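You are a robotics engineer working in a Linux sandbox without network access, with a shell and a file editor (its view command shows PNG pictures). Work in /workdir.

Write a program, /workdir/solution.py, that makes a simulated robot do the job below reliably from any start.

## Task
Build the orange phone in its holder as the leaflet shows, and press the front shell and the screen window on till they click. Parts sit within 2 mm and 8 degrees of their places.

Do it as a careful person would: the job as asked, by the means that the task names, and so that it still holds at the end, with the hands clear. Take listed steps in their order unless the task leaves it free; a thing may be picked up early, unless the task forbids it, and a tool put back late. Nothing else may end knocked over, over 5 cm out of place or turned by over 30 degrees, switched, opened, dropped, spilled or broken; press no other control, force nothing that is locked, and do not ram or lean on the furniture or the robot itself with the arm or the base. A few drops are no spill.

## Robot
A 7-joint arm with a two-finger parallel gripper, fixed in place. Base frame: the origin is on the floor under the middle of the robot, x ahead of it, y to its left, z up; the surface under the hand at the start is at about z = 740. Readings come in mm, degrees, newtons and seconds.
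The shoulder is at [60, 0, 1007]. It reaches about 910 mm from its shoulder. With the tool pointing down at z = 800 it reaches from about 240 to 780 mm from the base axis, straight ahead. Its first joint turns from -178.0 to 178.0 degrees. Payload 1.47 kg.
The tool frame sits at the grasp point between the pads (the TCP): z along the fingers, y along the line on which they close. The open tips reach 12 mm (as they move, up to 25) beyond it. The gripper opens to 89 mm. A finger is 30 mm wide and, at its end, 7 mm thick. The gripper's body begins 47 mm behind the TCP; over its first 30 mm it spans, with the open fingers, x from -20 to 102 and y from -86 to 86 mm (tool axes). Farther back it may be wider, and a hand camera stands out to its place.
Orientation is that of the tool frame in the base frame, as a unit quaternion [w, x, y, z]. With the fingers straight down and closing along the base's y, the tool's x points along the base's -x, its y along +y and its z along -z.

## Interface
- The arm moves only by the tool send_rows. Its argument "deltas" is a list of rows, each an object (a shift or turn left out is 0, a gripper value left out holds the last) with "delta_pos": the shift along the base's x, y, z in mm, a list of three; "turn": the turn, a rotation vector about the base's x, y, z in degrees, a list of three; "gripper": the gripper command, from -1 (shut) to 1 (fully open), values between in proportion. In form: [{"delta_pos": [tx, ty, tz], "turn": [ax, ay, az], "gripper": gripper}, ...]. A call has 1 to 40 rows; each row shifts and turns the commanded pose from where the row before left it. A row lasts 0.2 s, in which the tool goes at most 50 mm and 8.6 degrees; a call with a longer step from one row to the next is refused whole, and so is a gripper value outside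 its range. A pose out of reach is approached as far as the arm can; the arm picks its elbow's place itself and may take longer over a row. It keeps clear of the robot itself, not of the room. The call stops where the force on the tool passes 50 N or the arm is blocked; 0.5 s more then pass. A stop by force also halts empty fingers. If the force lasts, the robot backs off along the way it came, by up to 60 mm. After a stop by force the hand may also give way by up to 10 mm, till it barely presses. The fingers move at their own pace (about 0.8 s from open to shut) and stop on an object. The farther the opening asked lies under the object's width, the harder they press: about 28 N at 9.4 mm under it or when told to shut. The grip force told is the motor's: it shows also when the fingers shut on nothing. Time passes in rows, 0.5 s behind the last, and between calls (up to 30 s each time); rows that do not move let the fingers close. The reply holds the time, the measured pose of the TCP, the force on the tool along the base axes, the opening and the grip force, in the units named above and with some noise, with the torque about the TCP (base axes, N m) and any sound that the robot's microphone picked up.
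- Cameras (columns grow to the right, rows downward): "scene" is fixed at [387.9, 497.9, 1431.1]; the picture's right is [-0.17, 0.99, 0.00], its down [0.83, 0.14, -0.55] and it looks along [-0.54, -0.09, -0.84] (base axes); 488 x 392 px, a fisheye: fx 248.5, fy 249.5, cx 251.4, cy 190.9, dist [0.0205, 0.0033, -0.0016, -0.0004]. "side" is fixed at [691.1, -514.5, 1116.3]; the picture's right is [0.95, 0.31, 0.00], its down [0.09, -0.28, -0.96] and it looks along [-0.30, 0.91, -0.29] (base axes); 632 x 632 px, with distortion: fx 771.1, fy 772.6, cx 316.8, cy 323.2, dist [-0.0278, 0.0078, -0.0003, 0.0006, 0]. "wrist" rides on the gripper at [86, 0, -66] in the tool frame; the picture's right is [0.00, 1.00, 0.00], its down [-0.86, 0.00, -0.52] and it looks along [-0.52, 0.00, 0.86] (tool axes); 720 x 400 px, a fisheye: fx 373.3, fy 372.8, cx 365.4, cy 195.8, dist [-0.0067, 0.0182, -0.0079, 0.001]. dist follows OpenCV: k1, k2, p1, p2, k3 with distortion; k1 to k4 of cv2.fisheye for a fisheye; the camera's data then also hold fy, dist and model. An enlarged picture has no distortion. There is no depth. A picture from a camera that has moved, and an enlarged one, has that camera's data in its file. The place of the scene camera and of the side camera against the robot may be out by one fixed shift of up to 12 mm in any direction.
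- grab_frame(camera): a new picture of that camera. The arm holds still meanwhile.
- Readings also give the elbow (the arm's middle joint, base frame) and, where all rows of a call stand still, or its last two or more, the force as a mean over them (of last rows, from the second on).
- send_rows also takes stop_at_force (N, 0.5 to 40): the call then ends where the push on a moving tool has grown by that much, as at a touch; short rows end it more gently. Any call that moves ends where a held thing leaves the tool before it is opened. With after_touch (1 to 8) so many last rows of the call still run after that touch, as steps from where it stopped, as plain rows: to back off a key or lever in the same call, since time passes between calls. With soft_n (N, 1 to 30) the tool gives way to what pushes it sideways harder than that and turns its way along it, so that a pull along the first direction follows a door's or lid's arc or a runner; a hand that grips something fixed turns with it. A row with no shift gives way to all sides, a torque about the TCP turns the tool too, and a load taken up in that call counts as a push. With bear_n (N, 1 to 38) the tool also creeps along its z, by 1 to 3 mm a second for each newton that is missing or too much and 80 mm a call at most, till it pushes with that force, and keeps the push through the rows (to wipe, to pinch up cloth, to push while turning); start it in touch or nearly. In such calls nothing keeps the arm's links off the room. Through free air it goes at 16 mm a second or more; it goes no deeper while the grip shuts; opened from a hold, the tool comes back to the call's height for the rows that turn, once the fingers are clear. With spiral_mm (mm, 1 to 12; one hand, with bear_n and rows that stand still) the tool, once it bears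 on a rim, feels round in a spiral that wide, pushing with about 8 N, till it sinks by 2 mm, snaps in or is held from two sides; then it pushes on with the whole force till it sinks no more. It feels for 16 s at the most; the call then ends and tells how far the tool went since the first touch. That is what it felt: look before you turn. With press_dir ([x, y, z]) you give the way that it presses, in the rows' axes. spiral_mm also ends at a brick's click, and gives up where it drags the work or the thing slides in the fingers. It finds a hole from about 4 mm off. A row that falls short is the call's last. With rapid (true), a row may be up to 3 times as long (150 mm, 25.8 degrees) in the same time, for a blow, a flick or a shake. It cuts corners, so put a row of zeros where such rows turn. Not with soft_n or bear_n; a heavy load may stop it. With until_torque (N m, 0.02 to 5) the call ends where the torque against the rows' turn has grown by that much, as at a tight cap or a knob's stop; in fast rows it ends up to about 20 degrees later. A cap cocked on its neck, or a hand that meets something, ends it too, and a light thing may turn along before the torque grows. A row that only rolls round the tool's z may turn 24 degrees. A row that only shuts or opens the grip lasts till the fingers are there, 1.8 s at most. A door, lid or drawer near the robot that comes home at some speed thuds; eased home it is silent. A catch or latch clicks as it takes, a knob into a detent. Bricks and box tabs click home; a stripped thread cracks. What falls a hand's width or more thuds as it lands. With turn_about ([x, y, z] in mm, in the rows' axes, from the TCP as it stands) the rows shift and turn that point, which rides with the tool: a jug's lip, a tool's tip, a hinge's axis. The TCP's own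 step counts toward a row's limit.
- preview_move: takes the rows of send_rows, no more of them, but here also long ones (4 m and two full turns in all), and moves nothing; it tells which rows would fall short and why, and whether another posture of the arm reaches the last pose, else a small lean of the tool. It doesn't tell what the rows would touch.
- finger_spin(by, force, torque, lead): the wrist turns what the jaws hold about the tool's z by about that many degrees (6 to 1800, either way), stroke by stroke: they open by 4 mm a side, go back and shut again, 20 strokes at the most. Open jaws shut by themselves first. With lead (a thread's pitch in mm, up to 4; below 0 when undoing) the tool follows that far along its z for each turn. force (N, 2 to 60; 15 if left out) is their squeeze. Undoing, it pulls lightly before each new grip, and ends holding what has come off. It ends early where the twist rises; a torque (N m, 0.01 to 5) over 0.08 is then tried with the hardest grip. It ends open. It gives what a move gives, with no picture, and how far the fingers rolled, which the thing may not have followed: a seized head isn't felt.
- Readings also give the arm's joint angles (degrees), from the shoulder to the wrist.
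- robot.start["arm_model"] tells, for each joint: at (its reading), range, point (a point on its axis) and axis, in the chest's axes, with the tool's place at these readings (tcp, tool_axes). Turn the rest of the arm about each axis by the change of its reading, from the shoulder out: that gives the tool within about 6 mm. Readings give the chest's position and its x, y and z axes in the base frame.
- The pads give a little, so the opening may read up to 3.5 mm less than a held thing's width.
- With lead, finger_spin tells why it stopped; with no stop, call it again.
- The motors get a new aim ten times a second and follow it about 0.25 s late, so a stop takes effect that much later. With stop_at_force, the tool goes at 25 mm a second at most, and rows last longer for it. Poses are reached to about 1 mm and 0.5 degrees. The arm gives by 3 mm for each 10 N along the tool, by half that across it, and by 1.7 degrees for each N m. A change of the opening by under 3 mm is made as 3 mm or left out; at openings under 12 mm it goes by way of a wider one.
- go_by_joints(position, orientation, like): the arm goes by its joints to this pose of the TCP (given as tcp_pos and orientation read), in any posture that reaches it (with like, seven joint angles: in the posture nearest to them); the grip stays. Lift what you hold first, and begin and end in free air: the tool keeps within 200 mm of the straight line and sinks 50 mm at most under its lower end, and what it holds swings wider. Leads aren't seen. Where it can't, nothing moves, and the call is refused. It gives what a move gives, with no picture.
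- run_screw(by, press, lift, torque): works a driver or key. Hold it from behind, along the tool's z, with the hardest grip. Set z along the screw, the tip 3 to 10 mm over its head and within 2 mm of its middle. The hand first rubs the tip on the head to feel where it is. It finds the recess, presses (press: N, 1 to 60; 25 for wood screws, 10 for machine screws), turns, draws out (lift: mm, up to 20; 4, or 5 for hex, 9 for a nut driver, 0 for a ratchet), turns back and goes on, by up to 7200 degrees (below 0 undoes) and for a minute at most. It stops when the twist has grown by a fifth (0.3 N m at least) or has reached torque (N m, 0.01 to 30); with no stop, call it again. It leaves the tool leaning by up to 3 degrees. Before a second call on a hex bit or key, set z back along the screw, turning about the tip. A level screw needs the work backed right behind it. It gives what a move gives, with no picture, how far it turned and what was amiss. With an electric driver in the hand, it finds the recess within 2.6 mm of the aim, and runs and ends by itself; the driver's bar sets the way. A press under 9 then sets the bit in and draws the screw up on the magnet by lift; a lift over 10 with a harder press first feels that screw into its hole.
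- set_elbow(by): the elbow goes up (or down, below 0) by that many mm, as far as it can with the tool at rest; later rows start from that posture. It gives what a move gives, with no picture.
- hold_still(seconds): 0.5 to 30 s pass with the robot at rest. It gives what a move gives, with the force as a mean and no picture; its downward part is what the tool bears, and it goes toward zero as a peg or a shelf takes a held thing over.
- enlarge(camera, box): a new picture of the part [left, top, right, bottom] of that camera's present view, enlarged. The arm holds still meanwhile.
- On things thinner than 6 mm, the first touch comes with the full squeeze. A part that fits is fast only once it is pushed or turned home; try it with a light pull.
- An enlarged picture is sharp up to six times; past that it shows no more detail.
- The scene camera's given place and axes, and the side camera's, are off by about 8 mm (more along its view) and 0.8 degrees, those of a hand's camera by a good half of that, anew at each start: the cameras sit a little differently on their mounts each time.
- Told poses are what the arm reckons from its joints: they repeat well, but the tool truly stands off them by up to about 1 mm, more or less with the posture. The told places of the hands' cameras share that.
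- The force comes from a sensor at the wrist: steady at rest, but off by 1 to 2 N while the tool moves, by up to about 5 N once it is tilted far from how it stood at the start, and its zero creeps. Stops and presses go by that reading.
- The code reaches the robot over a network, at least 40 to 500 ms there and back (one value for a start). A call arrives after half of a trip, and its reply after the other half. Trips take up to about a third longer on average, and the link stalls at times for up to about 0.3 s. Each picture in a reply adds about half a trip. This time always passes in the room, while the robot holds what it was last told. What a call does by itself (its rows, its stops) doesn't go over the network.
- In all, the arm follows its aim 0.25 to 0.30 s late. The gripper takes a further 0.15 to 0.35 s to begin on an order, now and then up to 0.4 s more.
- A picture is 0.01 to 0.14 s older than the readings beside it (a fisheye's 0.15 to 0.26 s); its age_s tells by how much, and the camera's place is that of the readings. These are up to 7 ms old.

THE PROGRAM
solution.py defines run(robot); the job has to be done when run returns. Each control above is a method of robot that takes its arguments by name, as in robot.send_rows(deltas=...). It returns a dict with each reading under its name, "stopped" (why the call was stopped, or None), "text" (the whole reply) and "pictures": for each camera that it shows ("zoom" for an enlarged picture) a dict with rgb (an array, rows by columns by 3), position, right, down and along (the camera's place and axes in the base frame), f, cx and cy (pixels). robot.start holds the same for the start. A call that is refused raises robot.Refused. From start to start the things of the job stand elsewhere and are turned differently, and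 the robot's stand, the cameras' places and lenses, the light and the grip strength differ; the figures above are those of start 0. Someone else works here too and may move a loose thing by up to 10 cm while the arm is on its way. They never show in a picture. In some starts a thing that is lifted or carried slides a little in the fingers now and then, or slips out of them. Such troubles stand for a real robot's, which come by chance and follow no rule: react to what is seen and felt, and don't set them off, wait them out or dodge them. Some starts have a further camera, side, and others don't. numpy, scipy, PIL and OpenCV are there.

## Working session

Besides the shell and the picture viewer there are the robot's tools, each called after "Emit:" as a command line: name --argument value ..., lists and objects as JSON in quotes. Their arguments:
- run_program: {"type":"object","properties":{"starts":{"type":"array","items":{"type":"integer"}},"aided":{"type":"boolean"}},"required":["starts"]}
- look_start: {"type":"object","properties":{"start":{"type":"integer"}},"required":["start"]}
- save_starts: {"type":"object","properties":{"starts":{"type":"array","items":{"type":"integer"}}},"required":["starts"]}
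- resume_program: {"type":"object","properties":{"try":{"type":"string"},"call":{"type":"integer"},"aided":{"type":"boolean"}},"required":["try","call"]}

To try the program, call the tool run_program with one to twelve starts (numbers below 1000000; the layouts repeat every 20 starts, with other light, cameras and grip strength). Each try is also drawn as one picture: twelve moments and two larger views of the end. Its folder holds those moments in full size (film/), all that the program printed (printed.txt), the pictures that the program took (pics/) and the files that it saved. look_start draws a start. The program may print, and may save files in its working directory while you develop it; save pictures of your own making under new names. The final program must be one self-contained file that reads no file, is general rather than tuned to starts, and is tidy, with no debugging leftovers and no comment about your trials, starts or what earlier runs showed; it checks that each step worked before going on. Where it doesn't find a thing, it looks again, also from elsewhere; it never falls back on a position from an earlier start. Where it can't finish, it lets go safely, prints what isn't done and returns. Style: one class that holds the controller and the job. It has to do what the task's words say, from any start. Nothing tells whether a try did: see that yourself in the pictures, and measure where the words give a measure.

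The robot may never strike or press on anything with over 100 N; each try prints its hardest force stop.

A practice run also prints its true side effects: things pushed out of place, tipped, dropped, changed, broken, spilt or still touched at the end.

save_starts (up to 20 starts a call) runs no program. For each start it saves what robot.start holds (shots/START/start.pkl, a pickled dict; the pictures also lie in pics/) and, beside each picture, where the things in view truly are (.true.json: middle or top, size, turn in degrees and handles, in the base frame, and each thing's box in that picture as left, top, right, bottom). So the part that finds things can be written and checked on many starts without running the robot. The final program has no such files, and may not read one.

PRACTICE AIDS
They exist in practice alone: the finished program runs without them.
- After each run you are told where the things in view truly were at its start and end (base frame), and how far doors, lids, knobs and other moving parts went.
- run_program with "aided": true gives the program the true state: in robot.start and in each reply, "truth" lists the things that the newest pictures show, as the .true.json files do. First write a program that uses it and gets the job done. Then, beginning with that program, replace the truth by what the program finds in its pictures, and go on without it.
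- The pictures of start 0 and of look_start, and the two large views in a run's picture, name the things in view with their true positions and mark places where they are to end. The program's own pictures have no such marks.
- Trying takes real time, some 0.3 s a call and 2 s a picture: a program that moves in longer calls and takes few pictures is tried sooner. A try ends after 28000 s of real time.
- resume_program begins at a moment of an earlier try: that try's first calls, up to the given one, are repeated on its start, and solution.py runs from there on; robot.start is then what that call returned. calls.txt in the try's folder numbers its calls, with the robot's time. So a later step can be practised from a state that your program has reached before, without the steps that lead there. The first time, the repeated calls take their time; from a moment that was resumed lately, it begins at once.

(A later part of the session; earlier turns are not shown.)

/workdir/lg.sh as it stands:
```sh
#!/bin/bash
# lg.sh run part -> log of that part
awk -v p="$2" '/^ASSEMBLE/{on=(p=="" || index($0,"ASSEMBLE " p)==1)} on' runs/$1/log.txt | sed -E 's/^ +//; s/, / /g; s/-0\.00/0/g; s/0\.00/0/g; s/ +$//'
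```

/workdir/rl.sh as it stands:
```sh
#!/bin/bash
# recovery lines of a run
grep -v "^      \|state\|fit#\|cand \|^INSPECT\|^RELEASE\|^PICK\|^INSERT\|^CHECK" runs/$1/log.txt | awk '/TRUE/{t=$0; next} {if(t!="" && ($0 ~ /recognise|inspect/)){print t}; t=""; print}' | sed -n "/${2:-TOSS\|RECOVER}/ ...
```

```bash
cd /workdir; ./rl.sh 026_start1004 "ASSEMBLE ringer" | head -30; ./lg.sh 026_start1004 ringer | head -40
```

```text
ASSEMBLE ringer
   TRUE [169.7 83.8 5] yaw 5 tilt 0 [753.0, 759.0]
   inspect [169.6 83.6 2][-0.0 0.0 0]
   touch True tip -4.0 proud -12.0
   pick False low 5.8 lean 25 dz 0
RECOVER ringer
EXAMINE [169.3 83.3 2][0.0 -0.0 0] 8
   TRUE [183.7 81.8 2] yaw 15 tilt 30 [745.0, 762.0]
   recognise 0.2 side [173.4 87.6 2][0.0 -0.0 3]
   examine None
   arrivals#95 ['[10.4 181]', '[37.5 226]', '[131.3 138]', '[214.0 51]', '[77.3 -89]']
EXAMINE [9.4 183.6 -10][0.0 -0.0 -0] 3.5
   examine None
EXAMINE [36.9 228.4 -10][0.0 -0.0 -0] 3.5
   examine None
EXAMINE [132.0 139.3 -10][0.0 -0.0 -0] 3.5
   TRUE [183.7 81.8 2] yaw 15 tilt 30 [745.0, 762.0]
   recognise 0.4 side [132.4 139.2 -10][0.0 -0.0 -0]
   examine None
EXAMINE [213.1 51.5 -4][0.0 -0.0 -0] 3.5
   TRUE [183.7 81.8 2] yaw 15 tilt 30 [745.0, 762.0]
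   recognise 0.2 side [213.2 54.1 -4][0.0 0.0 -84]
   examine None
EXAMINE [186.1 82.3 -4][0.0 0.0 -0] 3.5
   TRUE [183.7 81.8 2] yaw 15 tilt 30 [745.0, 762.0]
   recognise 0.8 back [182.4 81.8 -3][0.0 -0.0 -0]
   examine ('back', '[182.5 81.8 -0][0.0 -0.0 -0]')
RESCUE ('ringer', 'back') [182.5 81.8 -0][0.0 -0.0 -0] 0
Traceback (most recent call last):
  File "solution.py", line 1484, in run
ASSEMBLE ringer
state 73
74 send t=192.1 p=[481.9 -168.6 941.5] F=[-0.2 -0.5 0.1] o=88.7 [93 30 -121 144 67 42 -74]
TRUE [169.71 83.83 5.81] yaw 5 tilt 0 [753.0 759.0]
INSPECT ringer
76 send t=196.1 p=[549.1 -209.9 803.7] F=[-0.3 -0.1 0.2] o=88.7 [44 41 -62 128 75 22 -35]
TRUE [169.71 83.83 5.81] yaw 5 tilt 0 [753.0 759.0]
fit#22 ringer f=0.84 d=[0.26 0.38 0] [0 0 0] at [169.64 83.75 2.81] [0 0 0.01]
78 send t=199.8 p=[549.4 -260.6 803.3] F=[-0.4 -0.3 0.5] o=88.7 [35 42 -60 124 77 25 -42]
TRUE [169.71 83.83 5.81] yaw 5 tilt 0 [753.0 759.0]
fit#23 ringer f=0.89 d=[0.06 -0.15 0] [0 0 0] at [169.70 83.60 2.81] [0 0 0.01]
inspect [169.67 83.63 2.63][0 0 0.01]
PICK ringer
80 send t=201.8 p=[549.2 -260.2 799.1] F=[-0.2 0.0 0.3] o=29.6
81 send t=203.1 p=[549.3 -260.1 792.1] F=[-0.2 -0.1 0.1] o=29.6
82 send t=210.1 p=[549.1 -259.7 774.9] F=[-0.7 0.1 1.0] o=30.0  T31
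touch True tip -4.04 proud -12.04
fit#24 ringer f=0.85 d=[0.06 0.01 0] [0 0 0] at [169.72 83.63 2.96] [0 0 0.01]
83 send t=212.7 p=[549.5 -259.8 784.0] F=[-0.4 0.0 0.2] o=29.6
84 send t=214.7 p=[549.3 -260.0 782.9] F=[-0.5 -0.5 -0.1] o=29.6
85 send t=216.6 p=[549.4 -260.0 784.2] F=[-0.5 -0.2 0.6] o=29.6
86 send t=218.6 p=[549.4 -260.5 784.2] F=[-0.4 0.0 0.5] o=29.6
87 send t=220.6 p=[549.5 -260.6 782.9] F=[-0.1 -0.3 0.3] o=29.6
88 send t=222.5 p=[549.5 -260.3 784.0] F=[0.1 -0.2 0.5] o=29.6
89 send t=224.8 p=[549.9 -261.1 787.9] F=[-0.2 0.0 2.1] o=9.7  stopped in row 1: the held thing left the tool; the commanded pose is now the measured one
pick False low 5.82 lean 25 dz 0
RELEASE ringer
90 send t=226.1 p=[550.2 -261.1 788.0] F=[0.1 0.0 3.1] o=15.6
91 send t=227.7 p=[550.0 -261.2 805.0] F=[-0.1 -0.3 0.6] o=15.6
RECOVER ringer
state 91
EXAMINE [169.38 83.37 2.81][0 0 0.01] 8
92 send t=232.2 p=[509.2 -258.8 824.4] F=[-0.1 -0.4 0.4] o=88.3 [24 24 -57 131 85 33 -100]
TRUE [183.71 81.83 2.81] yaw 15 tilt 30 [745.0 762.0]
fit#25 ringer/top f=0.19 d=[1.09 -0.10 -0.19] [0 0 0] at [170.47 83.27 2.61] [0 0 0.01]
fit#26 ringer/back f=0.21 d=[-1.28 -2.73 -0.07] [0 0 0] at [168.10 80.64 2.73] [0 0 0.01]
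fit#27 ringer/side f=0.48 d=[4.04 4.23 0.14] [0 0 3.85] at [173.42 87.60 2.95] [0 0 3.86]
recognise 0.24 side [173.42 87.60 2.95][0 0 3.86]
examine None
94 send t=236.9 p=[481.4 -169.4 941.6] F=[-0.1 -0.4 0.7] o=88.3 [12 -20 -38 150 5 19 -31]
```

```bash
cd /workdir; ls; ls src; wc -l src/*.py; cat src/mk.sh; cat src/ed.py; cat rl.sh lg.sh
```

```text
Ms.pkl
__pycache__
cal1.py
colours.py
ev.py
fl.py
geo.py
geo2.py
geo3.py
he17.npy
he5.npy
lg.sh
lib_explore.py
meas.py
mos.py
mos2.py
obl.py
obl2.py
pics
plan.py
rc.py
rl.sh
runs
sheet.py
shots
sm.py
sm2.py
solution.py
src
start0
t_arr.py
t_arr2.py
t_arr3.py
t_board.py
t_cell.py
t_diff.py
t_moved.py
t_nov.py
t_rec.py
t_slide.py
t_win.py
tab.py
tab2.py
v
vf.py
vis.py
vs.py
a_head.024
a_head.025
a_head.py
b_core.024
b_core.025
b_core.py
c_job.024
c_job.025
c_job.py
e1.py
e2.py
e3.py
e4.py
e5.py
e6.py
ed.py
holders.pkl
mk.sh
t_all.py
t_bench.py
t_body.py
t_grip.py
t_grip2.py
t_holder.py
t_ik.py
t_look.py
t_near.py
t_rel.py
t_spot.py
t_sv.py
t_sweep.py
truth.pkl
z_collect.py
z_dev.025
z_dev.py
z_near.py
z_obl.py
z_touch.py
   571 src/a_head.py
   282 src/b_core.py
   522 src/c_job.py
    85 src/e1.py
    29 src/e2.py
    88 src/e3.py
    21 src/e4.py
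    46 src/e5.py
    57 src/e6.py
     3 src/ed.py
    23 src/t_all.py
     9 src/t_bench.py
    29 src/t_body.py
    12 src/t_grip.py
    10 src/t_grip2.py
    13 src/t_holder.py
    29 src/t_ik.py
    18 src/t_look.py
    22 src/t_near.py
    16 src/t_rel.py
    22 src/t_spot.py
     6 src/t_sv.py
    19 src/t_sweep.py
    10 src/z_collect.py
   123 src/z_dev.py
    19 src/z_near.py
    18 src/z_obl.py
    17 src/z_touch.py
  2119 total
#!/bin/bash
cd /workdir/src; { cat a_head.py b_core.py c_job.py z_dev.py; echo "$1"; } > ../solution.py; python -m py_compile ../solution.py
def sub(f,a,b,n=1):
    s=open('/workdir/src/'+f).read(); assert s.count(a)==n,(f,a,s.count(a)); open('/workdir/src/'+f,'w').write(s.replace(a,b))
A,B,C,Z='a_head.py','b_core.py','c_job.py','z_dev.py'
#!/bin/bash
# recovery lines of a run
grep -v "^      \|state\|fit#\|cand \|^INSPECT\|^RELEASE\|^PICK\|^INSERT\|^CHECK" runs/$1/log.txt | awk '/TRUE/{t=$0; next} {if(t!="" && ($0 ~ /recognise|inspect/)){print t}; t=""; print}' | sed -n "/${2:-TOSS\|RECOVER}/,\$p" | sed 's/\.[0-9][0-9]\]/]/g; s/\(\.[0-9]\)[0-9]/\1/g' | cut -c1-170
#!/bin/bash
# lg.sh run part -> log of that part
awk -v p="$2" '/^ASSEMBLE/{on=(p=="" || index($0,"ASSEMBLE " p)==1)} on' runs/$1/log.txt | sed -E 's/^ +//; s/, / /g; s/-0\.00/0/g; s/0\.00/0/g; s/ +$//'
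```

```bash
cd /workdir; cat src/a_head.py
```

```text
"""Builds the orange phone in its holder, part by part as the leaflet shows.

Lengths are in mm and angles in degrees. Poses are 4 x 4 matrices. Every part has its origin in the
middle of its underside, with y toward the earpiece end of the phone and z up.
"""
import re
from itertools import islice

import cv2
import numpy as np
from scipy.ndimage import gaussian_filter1d
from scipy.optimize import least_squares
from scipy.spatial.transform import Rotation

SHOULDER = (60, 0, 1007)
TABLE = 740.0
MAT_TOP, HOLDER_TOP, POST_TOP = TABLE + 6, TABLE + 10, TABLE + 13

MAT, WOOD, ORANGE, GREEN = (70, 110, 150), (110, 80, 55), (200, 105, 55), (60, 110, 70)
BLACK, KEY, GREY, SILVER, GOLD = (50, 50, 50), (85, 85, 85), (140, 140, 135), (205, 200, 190), (215, 175, 80)

# Cues: how the colour changes from just outside an outline to just inside it.
LIGHTER, DARKER = (.33, .33, .33), (-.33, -.33, -.33)
WARMER, COOLER, REDDER = (.5, 0, -.5), (-.5, 0, .5), (1, 0, 0)
LESS_BLUE, MORE_GREEN, GREENER, PALER, ANY = (0, 0, -1), (0, 1, 0), (-.6, .5, -.6), (.4, 0, .6), (0, 0, 0)


def face(x, y, width, length, height, colour, cue, foot=None, corner=.6):
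    """A patch of a part as seen from above; a length of 0 makes it a disc.

    Its outline shows at `height`, and at `foot` on the side that faces the camera. Without a cue
    the outline is not measured.
    """
    return dict(x=x, y=y, width=width, length=length, height=height, colour=colour, cue=cue,
                foot=height if foot is None else foot, corner=corner)


HOUSING_POCKETS = {
    'cell': (0, -14, 38, 56), 'motor': (16, 27, 8, 16), 'ringer': (-12, 28, 20, 0),
    'earphone connector': (-19, 47.5, 8, 13), 'camera': (2, 47, 10, 10),
    'left diode': (-11, 60, 9, 9), 'right diode': (11, 60, 9, 9),
    'mouthpiece': (11, -60.3, 8, 0), 'charging connector': (-7, -60.3, 13, 8), 'aerial': (0, -49, 44, 8)}
BOARD_POCKETS = {'earpiece': (0, 58.5, 15, 7), 'screen': (0, 24, 44, 56),
                 'number pad': (0, -43.5, 44, 37), 'call keys': (0, -14.5, 44, 16)}
HOLDER_STOPS = ([(x, y, 7.92, 19.9) for x in (-33.3, 33.3) for y in (-48, 48)]
                + [(0, y, 29.9, 7.92) for y in (-72.3, 72.3)])
CONTACTS = [face(x, y, 6.05, 0, 1.1, SILVER, LIGHTER) for x in (-14, 0, 14) for y in (-56.5, -47.85, -39.2, -30.55, -14.5)]
DIODE = [face(0, 0, 9, 9, 4.1, SILVER, ANY, corner=.9), face(0, 0, 6.5, 0, 4.6, GOLD, LESS_BLUE, 4.2)]

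FACES = {
    'holder': [face(0, 0, 82, 160, 0, SILVER, None)]
    + [face(*stop, 3.3, BLACK, DARKER, 0, 1) for stop in HOLDER_STOPS],
    'housing': [face(0, 0, 58, 136, 6, ORANGE, WARMER, 0, 6), face(0, 0, 54.4, 132.4, 4, GREY, COOLER, 6, 10)]
    + [face(x, y, w + .7, l and l + .7, 4, ORANGE, LESS_BLUE, corner=.8) for x, y, w, l in HOUSING_POCKETS.values()]
    + [face(x, y, 8, 9, 8.4, ORANGE, None) for x in (-22.5, 22.5) for y in (-62, 62)],
    'cell': [face(0, 0, 37.7, 55.7, 6, SILVER, REDDER, 0, .9), face(0, 19.7, 38, 16.6, 6, (55, 90, 165), None),
             face(0, 18.5, 27, 5.5, 6, (150, 165, 200), None), face(0, -17, 24, 8, 6, GREY, None)]
    + [face(0, y, 27, 3.6, 6, GREY, None) for y in (3.7, -2.4)]
    + [face(x, 26.3, 3, 3, 6, GOLD, WARMER, corner=.4) for x in (-12, -7, -2)],
    'motor': [face(0, 0, 8, 16, 5.5, (50, 95, 165), (-1, 0, .3), 0, .9), face(0, 0, 5, 7, 5.9, SILVER, REDDER, corner=.4)],
    'ringer': [face(0, 0, 20, 0, 3.6, BLACK, LESS_BLUE, 0), face(0, 0, 15.1, 0, 5.8, SILVER, LIGHTER)],
    'earphone connector': [face(0, 0, 8, 13, 5.5, (75, 145, 85), (0, .5, -.5), 0, .9),
                           face(0, 0, 2, 9, 5.9, GOLD, REDDER, corner=.4)],
    'camera': [face(0, 0, 10, 10, 5.5, BLACK, LESS_BLUE, 0, .9), face(0, 0, 7, 7, 5.9, GOLD, REDDER, corner=.4)],
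    'left diode': DIODE,
    'right diode': DIODE,
    'mouthpiece': [face(0, 0, 8, 0, 5.7, (175, 60, 55), WARMER, 0), face(0, 0, 4.5, 0, 5.9, GOLD, MORE_GREEN)],
    'charging connector': [face(0, 0, 12.7, 7.7, 5.5, SILVER, REDDER, 0, .9)]
    + [face(x, 0, 1.35, 3.1, 5.9, BLACK, DARKER, corner=.3) for x in (-3.15, 3.15)],
    'aerial': [face(0, 0, 44, 8, 5.5, (205, 160, 60), WARMER, 0, .9)]
    + [face(0, y, 36.2, 1.3, 5.9, ORANGE, (.3, -1, 0), corner=.3) for y in (-2, 2)],
    'board': [face(0, 0, 50, 127, 3, GREEN, GREENER, 0, 3)]
    + [face(x, y, w + .7, l + .7, 3, GREEN, ANY, corner=1.5) for x, y, w, l in BOARD_POCKETS.values()]
    + CONTACTS + [face(x, 60, 3.25, 0, 3, BLACK, ANY) for x in (-21.5, 21.5)],
    'contacts': [face(0, 0, 50, 127, 3, GREEN, None)] + CONTACTS,
    'earpiece': [face(0, 0, 15, 7, 3.6, GREY, REDDER, 0, .9), face(0, 0, 11, 3.6, 3.8, BLACK, DARKER, corner=.4)],
    'screen': [face(0, 0, 43.25, 55.3, 4, SILVER, REDDER), face(0, 0, 40.75, 51.6, 4, BLACK, DARKER)],
    'number pad': [face(0, 0, 44, 37, 2.1, GREY, REDDER, 0, 1.5), face(0, 0, 41.45, 34.4, 7.4, KEY, DARKER, 2.4, 2.5)]
    + [face(x, y, 2.5, 4, 7.4, SILVER, None) for x in (-14, 0, 14) for y in (-13, -4.3, 4.3, 13)]
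    + [face(x, 0, .7, 34.6, 7.4, BLACK, DARKER, corner=.35) for x in (-7.05, 7.05)]
    + [face(0, y, 41.6, .7, 7.4, BLACK, DARKER, corner=.35) for y in (-8.8, 0, 8.8)],
    'call keys': [face(0, 0, 44, 16, 2.1, GREY, REDDER, 0, 1.5), face(0, 0, 41.45, 13.4, 7.4, KEY, DARKER, 2.4, 2.5),
                  face(-2.1, 0, 4.3, 0, 7.4, SILVER, LIGHTER), face(-2.1, 0, 2.6, 0, 7.4, KEY, DARKER),
                  face(2.3, 0, 3.4, 4.2, 7.4, GREY, None), face(-14, 0, 9, 2.6, 7.4, (85, 140, 95), None),
                  face(14, 0, 9, 2.6, 7.4, (160, 90, 85), None)]
    + [face(x, 0, .7, 11, 7.4, BLACK, DARKER, corner=.35) for x in (-7.05, 7.05)],
    'shell': [face(0, 0, 57.8, 135.8, 9.9, BLACK, LESS_BLUE, 0, 7), face(0, 24, 53, 59.4, 11.05, ORANGE, WARMER, 9.9, 3),
              face(0, 24, 48, 56.8, 9.9, BLACK, COOLER, 11.05, 1.5)]
    + [face(0, y, w, l, 9.9, MAT, None) for y, w, l in ((-43.5, 42.8, 35.85), (-14.5, 42.8, 14.9), (24, 39.85, 49.85))]
    + [face(0, y, 12, .7, 9.9, SILVER, LIGHTER, corner=.3) for y in (58, 59.6, 61.2)],
    'window': [face(0, 0, 46.8, 55.9, 1, (115, 128, 145), PALER, 0)],
}


def size_of(faces):
    height = 6 if faces is DIODE else round(max(f['height'] for f in faces))
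    return faces[0]['width'], faces[0]['length'] or faces[0]['width'], height


def tumbled(name):
    """The looks of a stray part on any ground: top up and, if it is small, on its back, a side or an end.

    A plain face has its longer side along x.
    """
    body, *marks = FACES[name]
    looks = {(name, 'top'): [{**body, 'cue': ANY}, *marks]}
    long, short = sorted(size_of(FACES[name])[:2], reverse=True)
    thick = max(f['height'] for f in FACES[name]) - .2
    if short < 30:
        sides = {'back': (long, short * bool(body['length']), thick), 'side': (long, thick, short)}
        if short < long < 20:
            sides['end'] = short, thick, long
        looks.update({(name, side): [face(0, 0, *size, body['colour'], ANY, 0, .9)] for side, size in sides.items()})
    return looks


LOOKS = {name: tumbled(name) for name in FACES}
FACES.update({look: faces for looks in LOOKS.values() for look, faces in looks.items()})
SIZES = {name: size_of(faces) for name, faces in FACES.items()}

# Solid blocks (x, y, width, length, bottom, top) of the things that aren't simply a box.
BLOCKS = {
    'holder': [(0, 0, 82, 160, -10, 0)] + [(*stop, 0, 3.3) for stop in HOLDER_STOPS],
    'housing': [(0, 0, 58, 136, 0, 4)]
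    + [block for s in (-1, 1) for block in (
        (28.1 * s, 0, 1.8, 136, 0, 6), (0, 67.1 * s, 58, 1.8, 0, 6), (22.5 * s, 62, 8, 9, 0, 8.4),
        (22.5 * s, -62, 8, 9, 0, 8.4), (21.5 * s, 60, 2.4, 2.4, 0, 13), (26 * s, -60, 1.6, 6, 0, 12))],
    'number pad': [(0, 0, 44, 37, 0, 2.4), (0, 0, 41.45, 34.4, 0, 7.4)],
    'call keys': [(0, 0, 44, 16, 0, 2.4), (0, 0, 41.45, 13.4, 0, 7.4)],
    'shell': [(0, 0, 58, 136, 0, 9.9)]
    + [block for s in (-1, 1) for block in ((25.25 * s, 24, 2.5, 59.4, 0, 11.05), (0, 24 + 29.05 * s, 53, 1.3, 0, 11.05))],
}

# The leaflet's steps: what each part goes on, where it sits there, and the height of the edge it has to pass.
STEPS = {
    'housing': ('holder', (0, 0, 0), 3.3),
    **{name: ('housing', (*HOUSING_POCKETS[name][:2], 2), 4) for name in HOUSING_POCKETS},
    'board': ('housing', (0, 0, 8.4), 13),
    **{name: ('board', (*BOARD_POCKETS[name][:2], 1.1), 3) for name in BOARD_POCKETS},
    'shell': ('housing', (0, 0, 6), 13),
    'window': ('shell', (0, 24, 9.9), 13.05),
}

# How to hold a part: the hand's yaws against it and its leans in order of choice, the height of the fingertips on
# the part, and the top and width of what they pinch. A leaning hand holds by the fingers' lower corners, which
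# keeps the fingers off the neighbours.
ACROSS, ALONG, STEEP, SHALLOW = (0, 180), (-90, 90), (25, 30, 35, 20), (10, 15, 20, 25, 30)
GRIPS = {
    'housing': (ACROSS, SHALLOW, 1.5, 6, 58),
    'cell': (ACROSS, (15, 20, 25, 30, 35), 3.4, 6, 38),
    'motor': (ACROSS, STEEP, 3.4, 5.7, 8),
    'ringer': ((-38,), (*STEEP, 39), 1.4, 3.6, 20),
    'earphone connector': (ACROSS, (30, 35, 25), 3.3, 5.7, 8),
    'camera': (ACROSS, STEEP, 2.4, 5.7, 10),
    'left diode': (ALONG, (30, 25, 35), 1.9, 4.2, 9),
    'right diode': (ALONG, (30, 25, 35), 1.9, 4.2, 9),
    'mouthpiece': (ALONG, STEEP, 2.4, 5.7, 8),
    'charging connector': (ALONG, STEEP, 3.3, 5.7, 8),
    'aerial': (ACROSS, STEEP, 3.3, 5.7, 44),
    'board': (ACROSS, SHALLOW, -1.5, 3, 50),
    'earpiece': (ACROSS, STEEP, 1.4, 3.7, 15),
    'screen': (ACROSS, SHALLOW, 1.5, 4, 44),
    'number pad': (ACROSS, (15, 20, 25, 10), 3.6, 7.4, 41.6),
    'call keys': (ACROSS, (20, 25, 15), 3.6, 7.4, 41.6),
    'shell': (ACROSS, SHALLOW, 3, 9.9, 58),
    'window': (ACROSS, (0,), -2, 1, 46.8),
}

# These go in inner edge first, as the outer finger has to stay above the housing's rim.
TIPPED = {'left diode': 6.5, 'right diode': 6.5, 'mouthpiece': -6.5}

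# Beside these, the fingertips have to be above the housing's rim before they open.
WIDE = ('cell', 'aerial')

# A part that is taken at the first lean and set down at the second falls onto its next face.
ROLL = (58, -14)

# How far the parts that carry others can shift and turn in their seats.
PLAY = {'housing': (.45, .4), 'board': (1.1, .8), 'shell': (.6, .4)}

# In the housing, the board's contacts are the only marks on it that can't be taken for other edges.
MARKS = {'board': 'contacts'}

# Where a fingertip feels whether a part is down, if not in the middle of its top.
FEEL_AT = {'housing': (0, 0, 2), 'board': (0, 4, 1.1), 'number pad': (0, 0, 7.4), 'call keys': (0, 0, 7.4),
           'shell': (0, 9.3, 11.05)}
CLICKING = ('shell', 'window')
UNPROPPED = ('housing', 'shell')
COVERED = {'board': 'housing', 'shell': 'board'}
FELT_FLAT = ('screen', 'number pad', 'call keys', *CLICKING)
TURNS = (0, 180, 30, -30, 60, 90, -60, -90, 120, -120, 150, -150)
ATTEMPTS = 6

# How far each joint is to stay from the ends of its range. The first and the fourth keep the arm off its own base.
JOINT_MARGINS = np.array([19, 5, 5, 12, 5, 5, 8])

# Places in the holder's frame from above which the mats on its two sides are in view.
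LOOKOUTS = [(-165, -110), (-165, 20), (165, 20), (165, -110)]
SPARE_LOOKOUTS = [(240, -40), (90, -40), (-90, -40), (-240, -40)]

# The leaflet stands behind the holder and leans back; these corners of the hand have to stay in front of it.
LEAFLET_FOOT, LEAFLET_SLOPE = 122, .36
HAND = [(x, s * y, z) for x, y, z in ((102, 30, -47), (102, 30, -77), (20, 86, -47)) for s in (-1, 1)]


def pose(shift=(0, 0, 0), turn=(0, 0, 0)):
    matrix = np.eye(4)
    matrix[:3, :3] = Rotation.from_rotvec(turn, degrees=True).as_matrix()
    matrix[:3, 3] = shift
    return matrix


def shifted(matrix, shift):
    return pose(shift) @ matrix


def apply(matrix, points):
    return np.asarray(points, float) @ matrix[:3, :3].T + matrix[:3, 3]


def inverse(matrix):
    return np.linalg.inv(matrix)


def turn_of(matrix):
    return Rotation.from_matrix(matrix[:3, :3]).as_rotvec(degrees=True)


def yaw_of(matrix):
    return np.degrees(np.arctan2(matrix[1, 0], matrix[0, 0]))


def bearing_of(matrix):
    return np.degrees(np.arctan2(matrix[1, 3], matrix[0, 3] - SHOULDER[0]))


def distance(one, other):
    """How far apart two poses are, seen from above."""
    return np.linalg.norm(one[:2, 3] - other[:2, 3])


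def attitude(yaw, lean):
    """Fingers down and leaning toward the camera's side, which at a yaw of 0 is +y."""
    down = np.eye(4)
    down[:3, :3] = [[0, 1, 0], [1, 0, 0], [0, 0, -1]]
    return pose(turn=(0, 0, yaw)) @ pose(turn=(lean, 0, 0)) @ down


def lookout(bearing):
    """A tool pose high above the table, with the camera looking down."""
    return pose(SHOULDER, (0, 0, bearing - 90)) @ pose((0, 420, 95)) @ attitude(0, 30)


def tip_at(point, yaw, lean, opening):
    """The tool pose that puts the lowest place midway between the fingertips on a point."""
    tool = attitude(yaw, lean)
    return shifted(tool, np.asarray(point) - apply(tool, (-15 * np.sign(lean), 0, finger_reach(opening))))


def finger_reach(opening):
    """How far the fingertips stand beyond the TCP; they swing on links of 55 mm."""
    return np.sqrt(55 ** 2 - ((opening - 18) / 2) ** 2) - 29.95


def is_small(name):
    return min(SIZES[name][:2]) < 30


def is_round(name):
    return not FACES[name][0]['length']


def any_turn(name):
    return [0] if is_round(name) else range(-180, 180, 10 if max(SIZES[name]) < 25 else 6)


def blocks_of(name):
    width, length, height = SIZES[name]
    return BLOCKS.get(name, [(0, 0, width, length, 0, height)])


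def finger_blocks(opening):
    tip = finger_reach(opening)
    return [block for s in (-1, 1) for block in ((0, s * (opening / 2 + 3.5), 30, 7, tip - 22, tip),
                                                 (0, s * (opening / 2 + 14), 34, 28, -47, tip - 22))]


def finger_points(opening):
    """Points on the ends of the fingers and on the sides that a leaning hand turns down."""
    points = []
    for _, middle, width, thickness, root, end in finger_blocks(opening):
        section = ([(-width / 2, z) for z in np.arange(root, end, 2)]
                   + [(x, end) for x in np.arange(-width / 2, width / 2 + 1, 2)])
        points += [(x, middle + y, z) for y in np.linspace(-thickness / 2, thickness / 2, int(thickness / 1.7)) for x, z in section]
    return np.array(points)


def outline_of(name):
    """Samples along a part's outlines. Columns: x, y, normal (2), far height, near height, cue (3), inner."""
    spacing = np.clip(max(SIZES[name]) / 20, .7, 2.5)
    rows = []
    for f in FACES[name]:
        if f['cue'] is None:
            continue
        if f['length']:
            samples = []
            for nx, ny in ((0, 1), (1, 0), (0, -1), (-1, 0)):
                half = (f['width'] if ny else f['length']) / 2 - f['corner']
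                for t in np.linspace(-half, half, int(2 * half / spacing) + 2):
                    samples.append((nx * f['width'] / 2 + t * ny, ny * f['length'] / 2 + t * nx, nx, ny))
        else:
            angles = np.linspace(0, 2 * np.pi, max(12, int(np.pi * f['width'] / spacing)), endpoint=False)
            samples = [(np.cos(a) * f['width'] / 2, np.sin(a) * f['width'] / 2, np.cos(a), np.sin(a)) for a in angles]
        inner = bool(rows)
        rows += [(x + f['x'], y + f['y'], nx, ny, f['height'], f['foot'], *f['cue'], inner) for x, y, nx, ny in samples]
    return np.array(rows)


def template_of(name, grain):
    """The part from above on its ground, at `grain` mm a pixel."""
    fine = 4 / grain
    columns, rows = (2 * int((side / 2 + 3) / grain) + 1 for side in SIZES[name][:2])
    image = np.full((4 * rows, 4 * columns, 3), WOOD if name == 'holder' else MAT, np.float32)
    y, x = np.mgrid[:4 * rows, :4 * columns]
    x, y = (x + .5 - 2 * columns) / fine, (y + .5 - 2 * rows) / fine
    for f in FACES[name]:
        dx, dy = abs(x - f['x']), abs(y - f['y'])
        inside = (dx < f['width'] / 2) & (dy < f['length'] / 2) if f['length'] else np.hypot(dx, dy) < f['width'] / 2
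        image[inside] = f['colour']
    return cv2.GaussianBlur(cv2.resize(image, (columns, rows), interpolation=cv2.INTER_AREA), (0, 0), .8)


def project(view, points):
    local = apply(inverse(view['camera']), points)
    flat = local[..., :2] / np.maximum(local[..., 2:], 1e-3)
    if view['fisheye'] is not None:
        radius = np.maximum(np.linalg.norm(flat, axis=-1, keepdims=True), 1e-9)
        angle = np.arctan(radius)
        flat = flat / radius * angle * np.polyval([*view['fisheye'][::-1], 1], angle ** 2)
    return view['centre'] + view['focal'] * flat


def sample(image, pixels):
    pixels = pixels.astype(np.float32)
    return cv2.remap(np.float32(image), pixels[..., 0], pixels[..., 1], cv2.INTER_LINEAR, borderMode=cv2.BORDER_REPLICATE)


def in_picture(view, pixels, margin):
    return ((pixels > margin) & (pixels < np.array(view['image'].shape[1::-1]) - 1 - margin)).all(-1)


def hidden(points, eye, solids, grow=1.):
    """Which points lie behind one of the solids, each a pose with its blocks, as seen from the eye."""
    covered = np.zeros(len(points), bool)
    for where, blocks in solids:
        start, end = apply(inverse(where), points), apply(inverse(where), eye)
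        ray = end - start + 1e-9
        for x, y, width, length, bottom, top in blocks:
            low = (np.array([x - width / 2 - grow, y - length / 2 - grow, bottom]) - start) / ray
            high = (np.array([x + width / 2 + grow, y + length / 2 + grow, top - .3]) - start) / ray
            covered |= np.maximum(np.minimum(low, high).max(1), 0) < np.minimum(np.maximum(low, high).min(1), 1)
    return covered


def is_mat(colours):
    return colours[..., 2] > 1.35 * colours[..., 0] + 8


def contrast(change, cues):
    return np.where(cues.any(-1), (change * cues).sum(-1), np.linalg.norm(change, axis=-1) / 1.7)


def find_edges(view, where, points, normals, cues, reach):
    """Looks across each outline sample for its edge: the pixel found, the normal and the edge's strength."""
    pixels = project(view, apply(where, points))
    along = project(view, apply(where, points + .1 * np.cross((0, 0, 1), normals))) - pixels
    along /= np.linalg.norm(along, axis=1, keepdims=True)
    across = along[:, ::-1] * (-1, 1)
    outward = project(view, apply(where, points + .1 * normals)) - pixels
    across *= np.sign((across * outward).sum(1, keepdims=True))
    steps = np.arange(-round(reach) - 4, round(reach) + 4.1, .5)
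    line = pixels[:, None] + across[:, None] * steps[:, None]
    profile = np.mean([sample(view['image'], line + along[:, None] * k) for k in (-3, -1.5, 0, 1.5, 3)], axis=0)
    edge = contrast(-2 * gaussian_filter1d(profile, 2, axis=1, order=1), cues[:, None])
    peaks = (edge >= np.roll(edge, 1, 1)) & (edge >= np.roll(edge, -1, 1))
    best = np.argmax((edge * peaks * np.exp(-.5 * (steps / reach) ** 2))[:, 8:-8], 1) + 8
    index = np.arange(len(best))
    before, strength, after = edge[index, best - 1], edge[index, best], edge[index, best + 1]
    offset = steps[best] + np.clip(.25 * (before - after) / np.minimum(before - 2 * strength + after, -1e-6), -.5, .5)
    return pixels + across * offset[:, None], across, strength * peaks[index, best]


def fit(view, name, guess, slack, solids=(), span=0., yaws=(0,)):
    """Fits a part's outlines to a picture. Returns its pose and the share of the outline that was found.

    `slack` is how far each of the three shifts and three turns may be off from the guess. `span` and
    `yaws` widen the first search; `solids` may hide the part.
    """
    outline, eye = outline_of(name), view['camera'][:3, 3]
    near = ((apply(inverse(guess), eye)[:2] - outline[:, :2]) * outline[:, 2:4]).sum(1) > 0
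    points = np.c_[outline[:, :2], np.where(near, outline[:, 5], outline[:, 4])]
    placed = apply(guess, points)
    seen = in_picture(view, project(view, placed), 8) & ~hidden(placed, eye, solids)
    seen &= ~hidden(placed, eye, [(guess, BLOCKS.get(name, []))], -.3)
    if seen.sum() < 12:
        return guess, 0.
    points, normals, cues = points[seen], np.c_[outline[seen, 2:4], np.zeros(seen.sum())], outline[seen, 6:9]
    pixel = np.linalg.norm(placed[seen] - eye, axis=1).mean() / view['focal'][0]
    grain = max(.3, 1.5 * pixel, span / 20)
    change = np.zeros(6)
    if span:
        soft = cv2.GaussianBlur(view['image'], (0, 0), max(.7, .5 * grain / pixel))
        ticks = np.arange(-round(span / grain), round(span / grain) + 1) * grain
        shifts = np.array([(x, y, 0) for x in ticks for y in ticks])
        few, best = slice(None, None, 1 + len(points) // 160), -np.inf
        for yaw in yaws:
            inside, outside = (sample(soft, project(view, apply(guess, apply(
                pose(turn=(0, 0, yaw)), points[few] + side * normals[few]) + shifts[:, None])))
                for side in (-grain, grain))
            score = np.tanh(contrast(inside - outside, cues[few]) / 30).mean(1) - np.hypot(*shifts.T[:2]) / span / 30
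            if score.max() > best:
                best, change = score.max(), np.r_[shifts[score.argmax()], 0, 0, yaw]

    def moved(by):
        return guess @ pose(by[:3], by[3:])

    stiffness = np.diag(1 / np.square(slack))
    for reach in np.maximum(np.array([2.5, 1.5, .8, .8]) * grain / pixel, 2):
        edges, across, strength = find_edges(view, moved(change), points, normals, cues, reach)

        def misses(by):
            return ((project(view, apply(moved(by), points)) - edges) * across).sum(1)

        slope = np.array([misses(change + 1e-3 * axis) - misses(change) for axis in np.eye(6)]).T * 1e3
        for _ in range(5):
            miss = misses(change)
            weight = np.tanh(np.maximum(strength, 0) / 4) ** 2 / (1 + (miss / max(.5, reach / 5)) ** 2)
            weighted = slope.T * weight
            change -= np.linalg.solve(weighted @ slope + stiffness, weighted @ miss + stiffness @ change)
    found = (abs(misses(change)) < max(1., .15 / pixel)) * np.tanh(np.maximum(strength, 0) / 3)
    inner = outline[seen, 9] > 0
    if inner.any() and not inner.all():
        # A part has to show its marks, and against the mat its outer outline too.
        around = sample(view['image'], project(view, apply(moved(change), points + 3 * normals))[None, ~inner])
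        if name != 'holder' and is_mat(around).mean() > .5:
            return moved(change), min(found.mean(), 2 * found[inner].mean(), 2 * found[~inner].mean())
        if is_small(name):
            return moved(change), min(found.mean(), 2 * found[inner].mean())
    return moved(change), found.mean()


def freedom(name, across, up, yaw, tilt=0):
    """The slack of a fit. A round part has no yaw to measure."""
    return np.maximum([across, across, up, tilt, tilt, yaw * (not is_round(name))], .01)


def fit_loosely(view, name, guess, solids, span, yaws):
    """Fits a part at the guessed height and tilt, or at others if that fits clearly better."""
    where, found = fit(view, name, guess, freedom(name, 5, 0, 5), solids, span, yaws)
    raised, found_raised = fit(view, name, where, freedom(name, 5, 5, 5), solids, 1.5)
    if found_raised > found + .1:
        where, found = raised, found_raised
    tilted, found_tilted = fit(view, name, where, freedom(name, 5, 5, 5, 8), solids, 2)
    return (tilted, found_tilted) if found_tilted > found + .15 else (where, found)


def crossing(eyes, points):
    """The point nearest to all the lines of sight from these eyes through these points."""
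    rays = np.subtract(points, eyes)
    rays /= np.linalg.norm(rays, axis=1, keepdims=True)
    across = np.eye(3) - rays[:, :, None] * rays[:, None]
    return np.linalg.solve(across.sum(0), np.einsum('nij,nj->i', across, eyes))


def tints(image):
    """Two hues and a faint brightness, all zero on the mat, so that shadows and gloss count little."""
    def raw(colours):
        red, green, blue = np.moveaxis(np.float32(colours), -1, 0)
        total = red + green + blue
        return np.stack([(red - blue) / (total + 30), (green - (red + blue) / 2) / (total + 30), .1 * np.log(total + 30)], -1)

    return raw(image) - raw(MAT)


def ground_point(eye, direction, height):
    return eye + direction * (height - eye[2]) / direction[2]


def spot(view, name, yaws, height):
    """Places in a picture that look like the part lying at that height, as (likeness, pose), best first."""
    grain = .7 if max(SIZES[name]) < 25 else 1.4
    template = template_of(name, grain)
    eye, top = view['camera'][:3, 3], height + np.median([f['height'] for f in FACES[name]])
    middle = ground_point(eye, view['camera'][:3, 2], top)
    ticks = np.arange(-view['field'], view['field'], grain)
    grid = np.stack([*np.meshgrid(ticks, ticks), np.zeros((len(ticks),) * 2)], -1)
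    corner = np.array(template.shape[1::-1]) // 2
    found = []
    for yaw in yaws:
        plane = pose(middle, (0, 0, yaw))
        pixels = project(view, apply(plane, grid))
        plan = sample(view['image'], pixels) * view['balance']
        plan[~in_picture(view, pixels, 0)] = MAT
        pattern = cv2.matchTemplate(plan[..., 0], template[..., 0], cv2.TM_CCOEFF_NORMED)
        unlike = cv2.matchTemplate(tints(plan), tints(template), cv2.TM_SQDIFF) / np.square(tints(template)).sum()
        likeness = .45 * pattern + .55 * (1 - unlike)
        for _ in range(3):
            _, best, _, at = cv2.minMaxLoc(likeness)
            found.append((best, plane @ pose((*ticks[at + corner], height - top))))
            cv2.circle(likeness, at, int(corner.min()), -1, -1)
    return sorted(found, key=lambda item: -item[0])


def arrivals(before, after, name):
    """Points at which something like the part has turned up between two pictures from one place, likeliest first."""
    eye, grain, near = after['camera'][:3, 3], .5, np.ones((5, 5))
    ticks = np.arange(-after['field'], after['field'], grain)
    grid = np.stack([*np.meshgrid(ticks, ticks), np.zeros((len(ticks),) * 2)], -1)
    grid += ground_point(eye, after['camera'][:3, 2], HOLDER_TOP)
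    plans, shown = [], True
    for view in (before, after):
        pixels = project(view, grid)
        plans.append(cv2.GaussianBlur(sample(view['image'], pixels) * after['balance'], (0, 0), .8))
        shown &= in_picture(view, pixels, 2)
    old, new = np.log(np.float32(plans) + 25)
    new -= np.median((new - old)[shown], axis=0)
    # What the earlier picture shows a millimetre away doesn't count as a change.
    change = np.linalg.norm(new - np.clip(new, cv2.erode(old, near), cv2.dilate(old, near)), axis=-1) * shown
    changed = cv2.morphologyEx((change > .13).astype(np.uint8), cv2.MORPH_OPEN, np.ones((3, 3)))
    count, labels = cv2.connectedComponents(cv2.morphologyEx(changed, cv2.MORPH_CLOSE, near))
    palette, area, found = tints([f['colour'] for f in FACES[name]]), np.prod(SIZES[name][:2]) / grain ** 2, []
    for blob in (labels == label for label in range(1, count)):
        unlike = np.linalg.norm(tints(plans[1][blob])[:, None] - palette, axis=-1).min(1)
        weight = change[blob] * np.exp(-(unlike / .16) ** 2)
        point = np.average(grid[blob], 0, weight + 1e-3)
        if blob.sum() < 5 * area and weight.sum() > area / 100 and not hidden(point[None], eye, after['fingers'], 3)[0]:
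            found.append((weight.sum() / max(area, blob.sum()), point))
    return [point for score, point in sorted(found, key=lambda item: -item[0]) if score > .04]


def stands_out(view, look, where):
    """The share of a look's outer outline that has the part's one colour inside and another outside."""
    outline = outline_of(look)
    outline = outline[outline[:, 9] == 0]
    inside, outside = (np.log(sample(view['image'], project(view, apply(where, np.c_[
        outline[:, :2] + side * outline[:, 2:4], outline[:, 4]]))[None])[0] * view['balance'] + 25) for side in (-.7, 1.2))
    colour = np.median(inside, axis=0)
    off = colour - np.log(np.add(FACES[look][0]['colour'], 25))
    likeness = np.clip(2.5 - abs(off.mean()) / .35 - np.linalg.norm(off - off.mean()) / .25, 0, 1)
    return likeness * np.mean(np.linalg.norm(outside - colour, axis=1) > .06 + 1.5 * np.linalg.norm(inside - colour, axis=1))


def recognise(view, name, guess, solids, span):
    """Tries all the looks of a stray part near a guessed pose. Returns the best as (score, look, pose)."""
    if not is_small(name):
        where, found = fit_loosely(view, (name, 'top'), guess, solids, 8, range(-8, 9, 2))
        return found, (name, 'top'), where
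    fits = []
    for look in LOOKS[name]:
        width, length, _ = SIZES[look]
        widest = 45 if width == length else 90
        yaws = [0] if is_round(look) else np.arange(-widest, widest, min(7.5, 120 / max(width, length)))
        where, found = fit(view, look, guess, freedom(look, 5, 1, 90), solids, span, yaws)
        marked = (look[1] == 'top') * np.clip(4 * found - 1.5, 0, 1)
        fits.append(((found + stands_out(view, look, where)) / 2 + .3 * marked, look, where))
    score, look, where = max(fits, key=lambda item: item[0])
    if look == ('call keys', 'top'):
        # Only their colours tell the two ends apart.
        _, turned = spot({**view, 'field': 45}, name, yaw_of(where) + np.array([0, 180]), where[2, 3])[0]
        where = pose(where[:3, 3], (0, 0, yaw_of(turned)))
    return score, look, where
```

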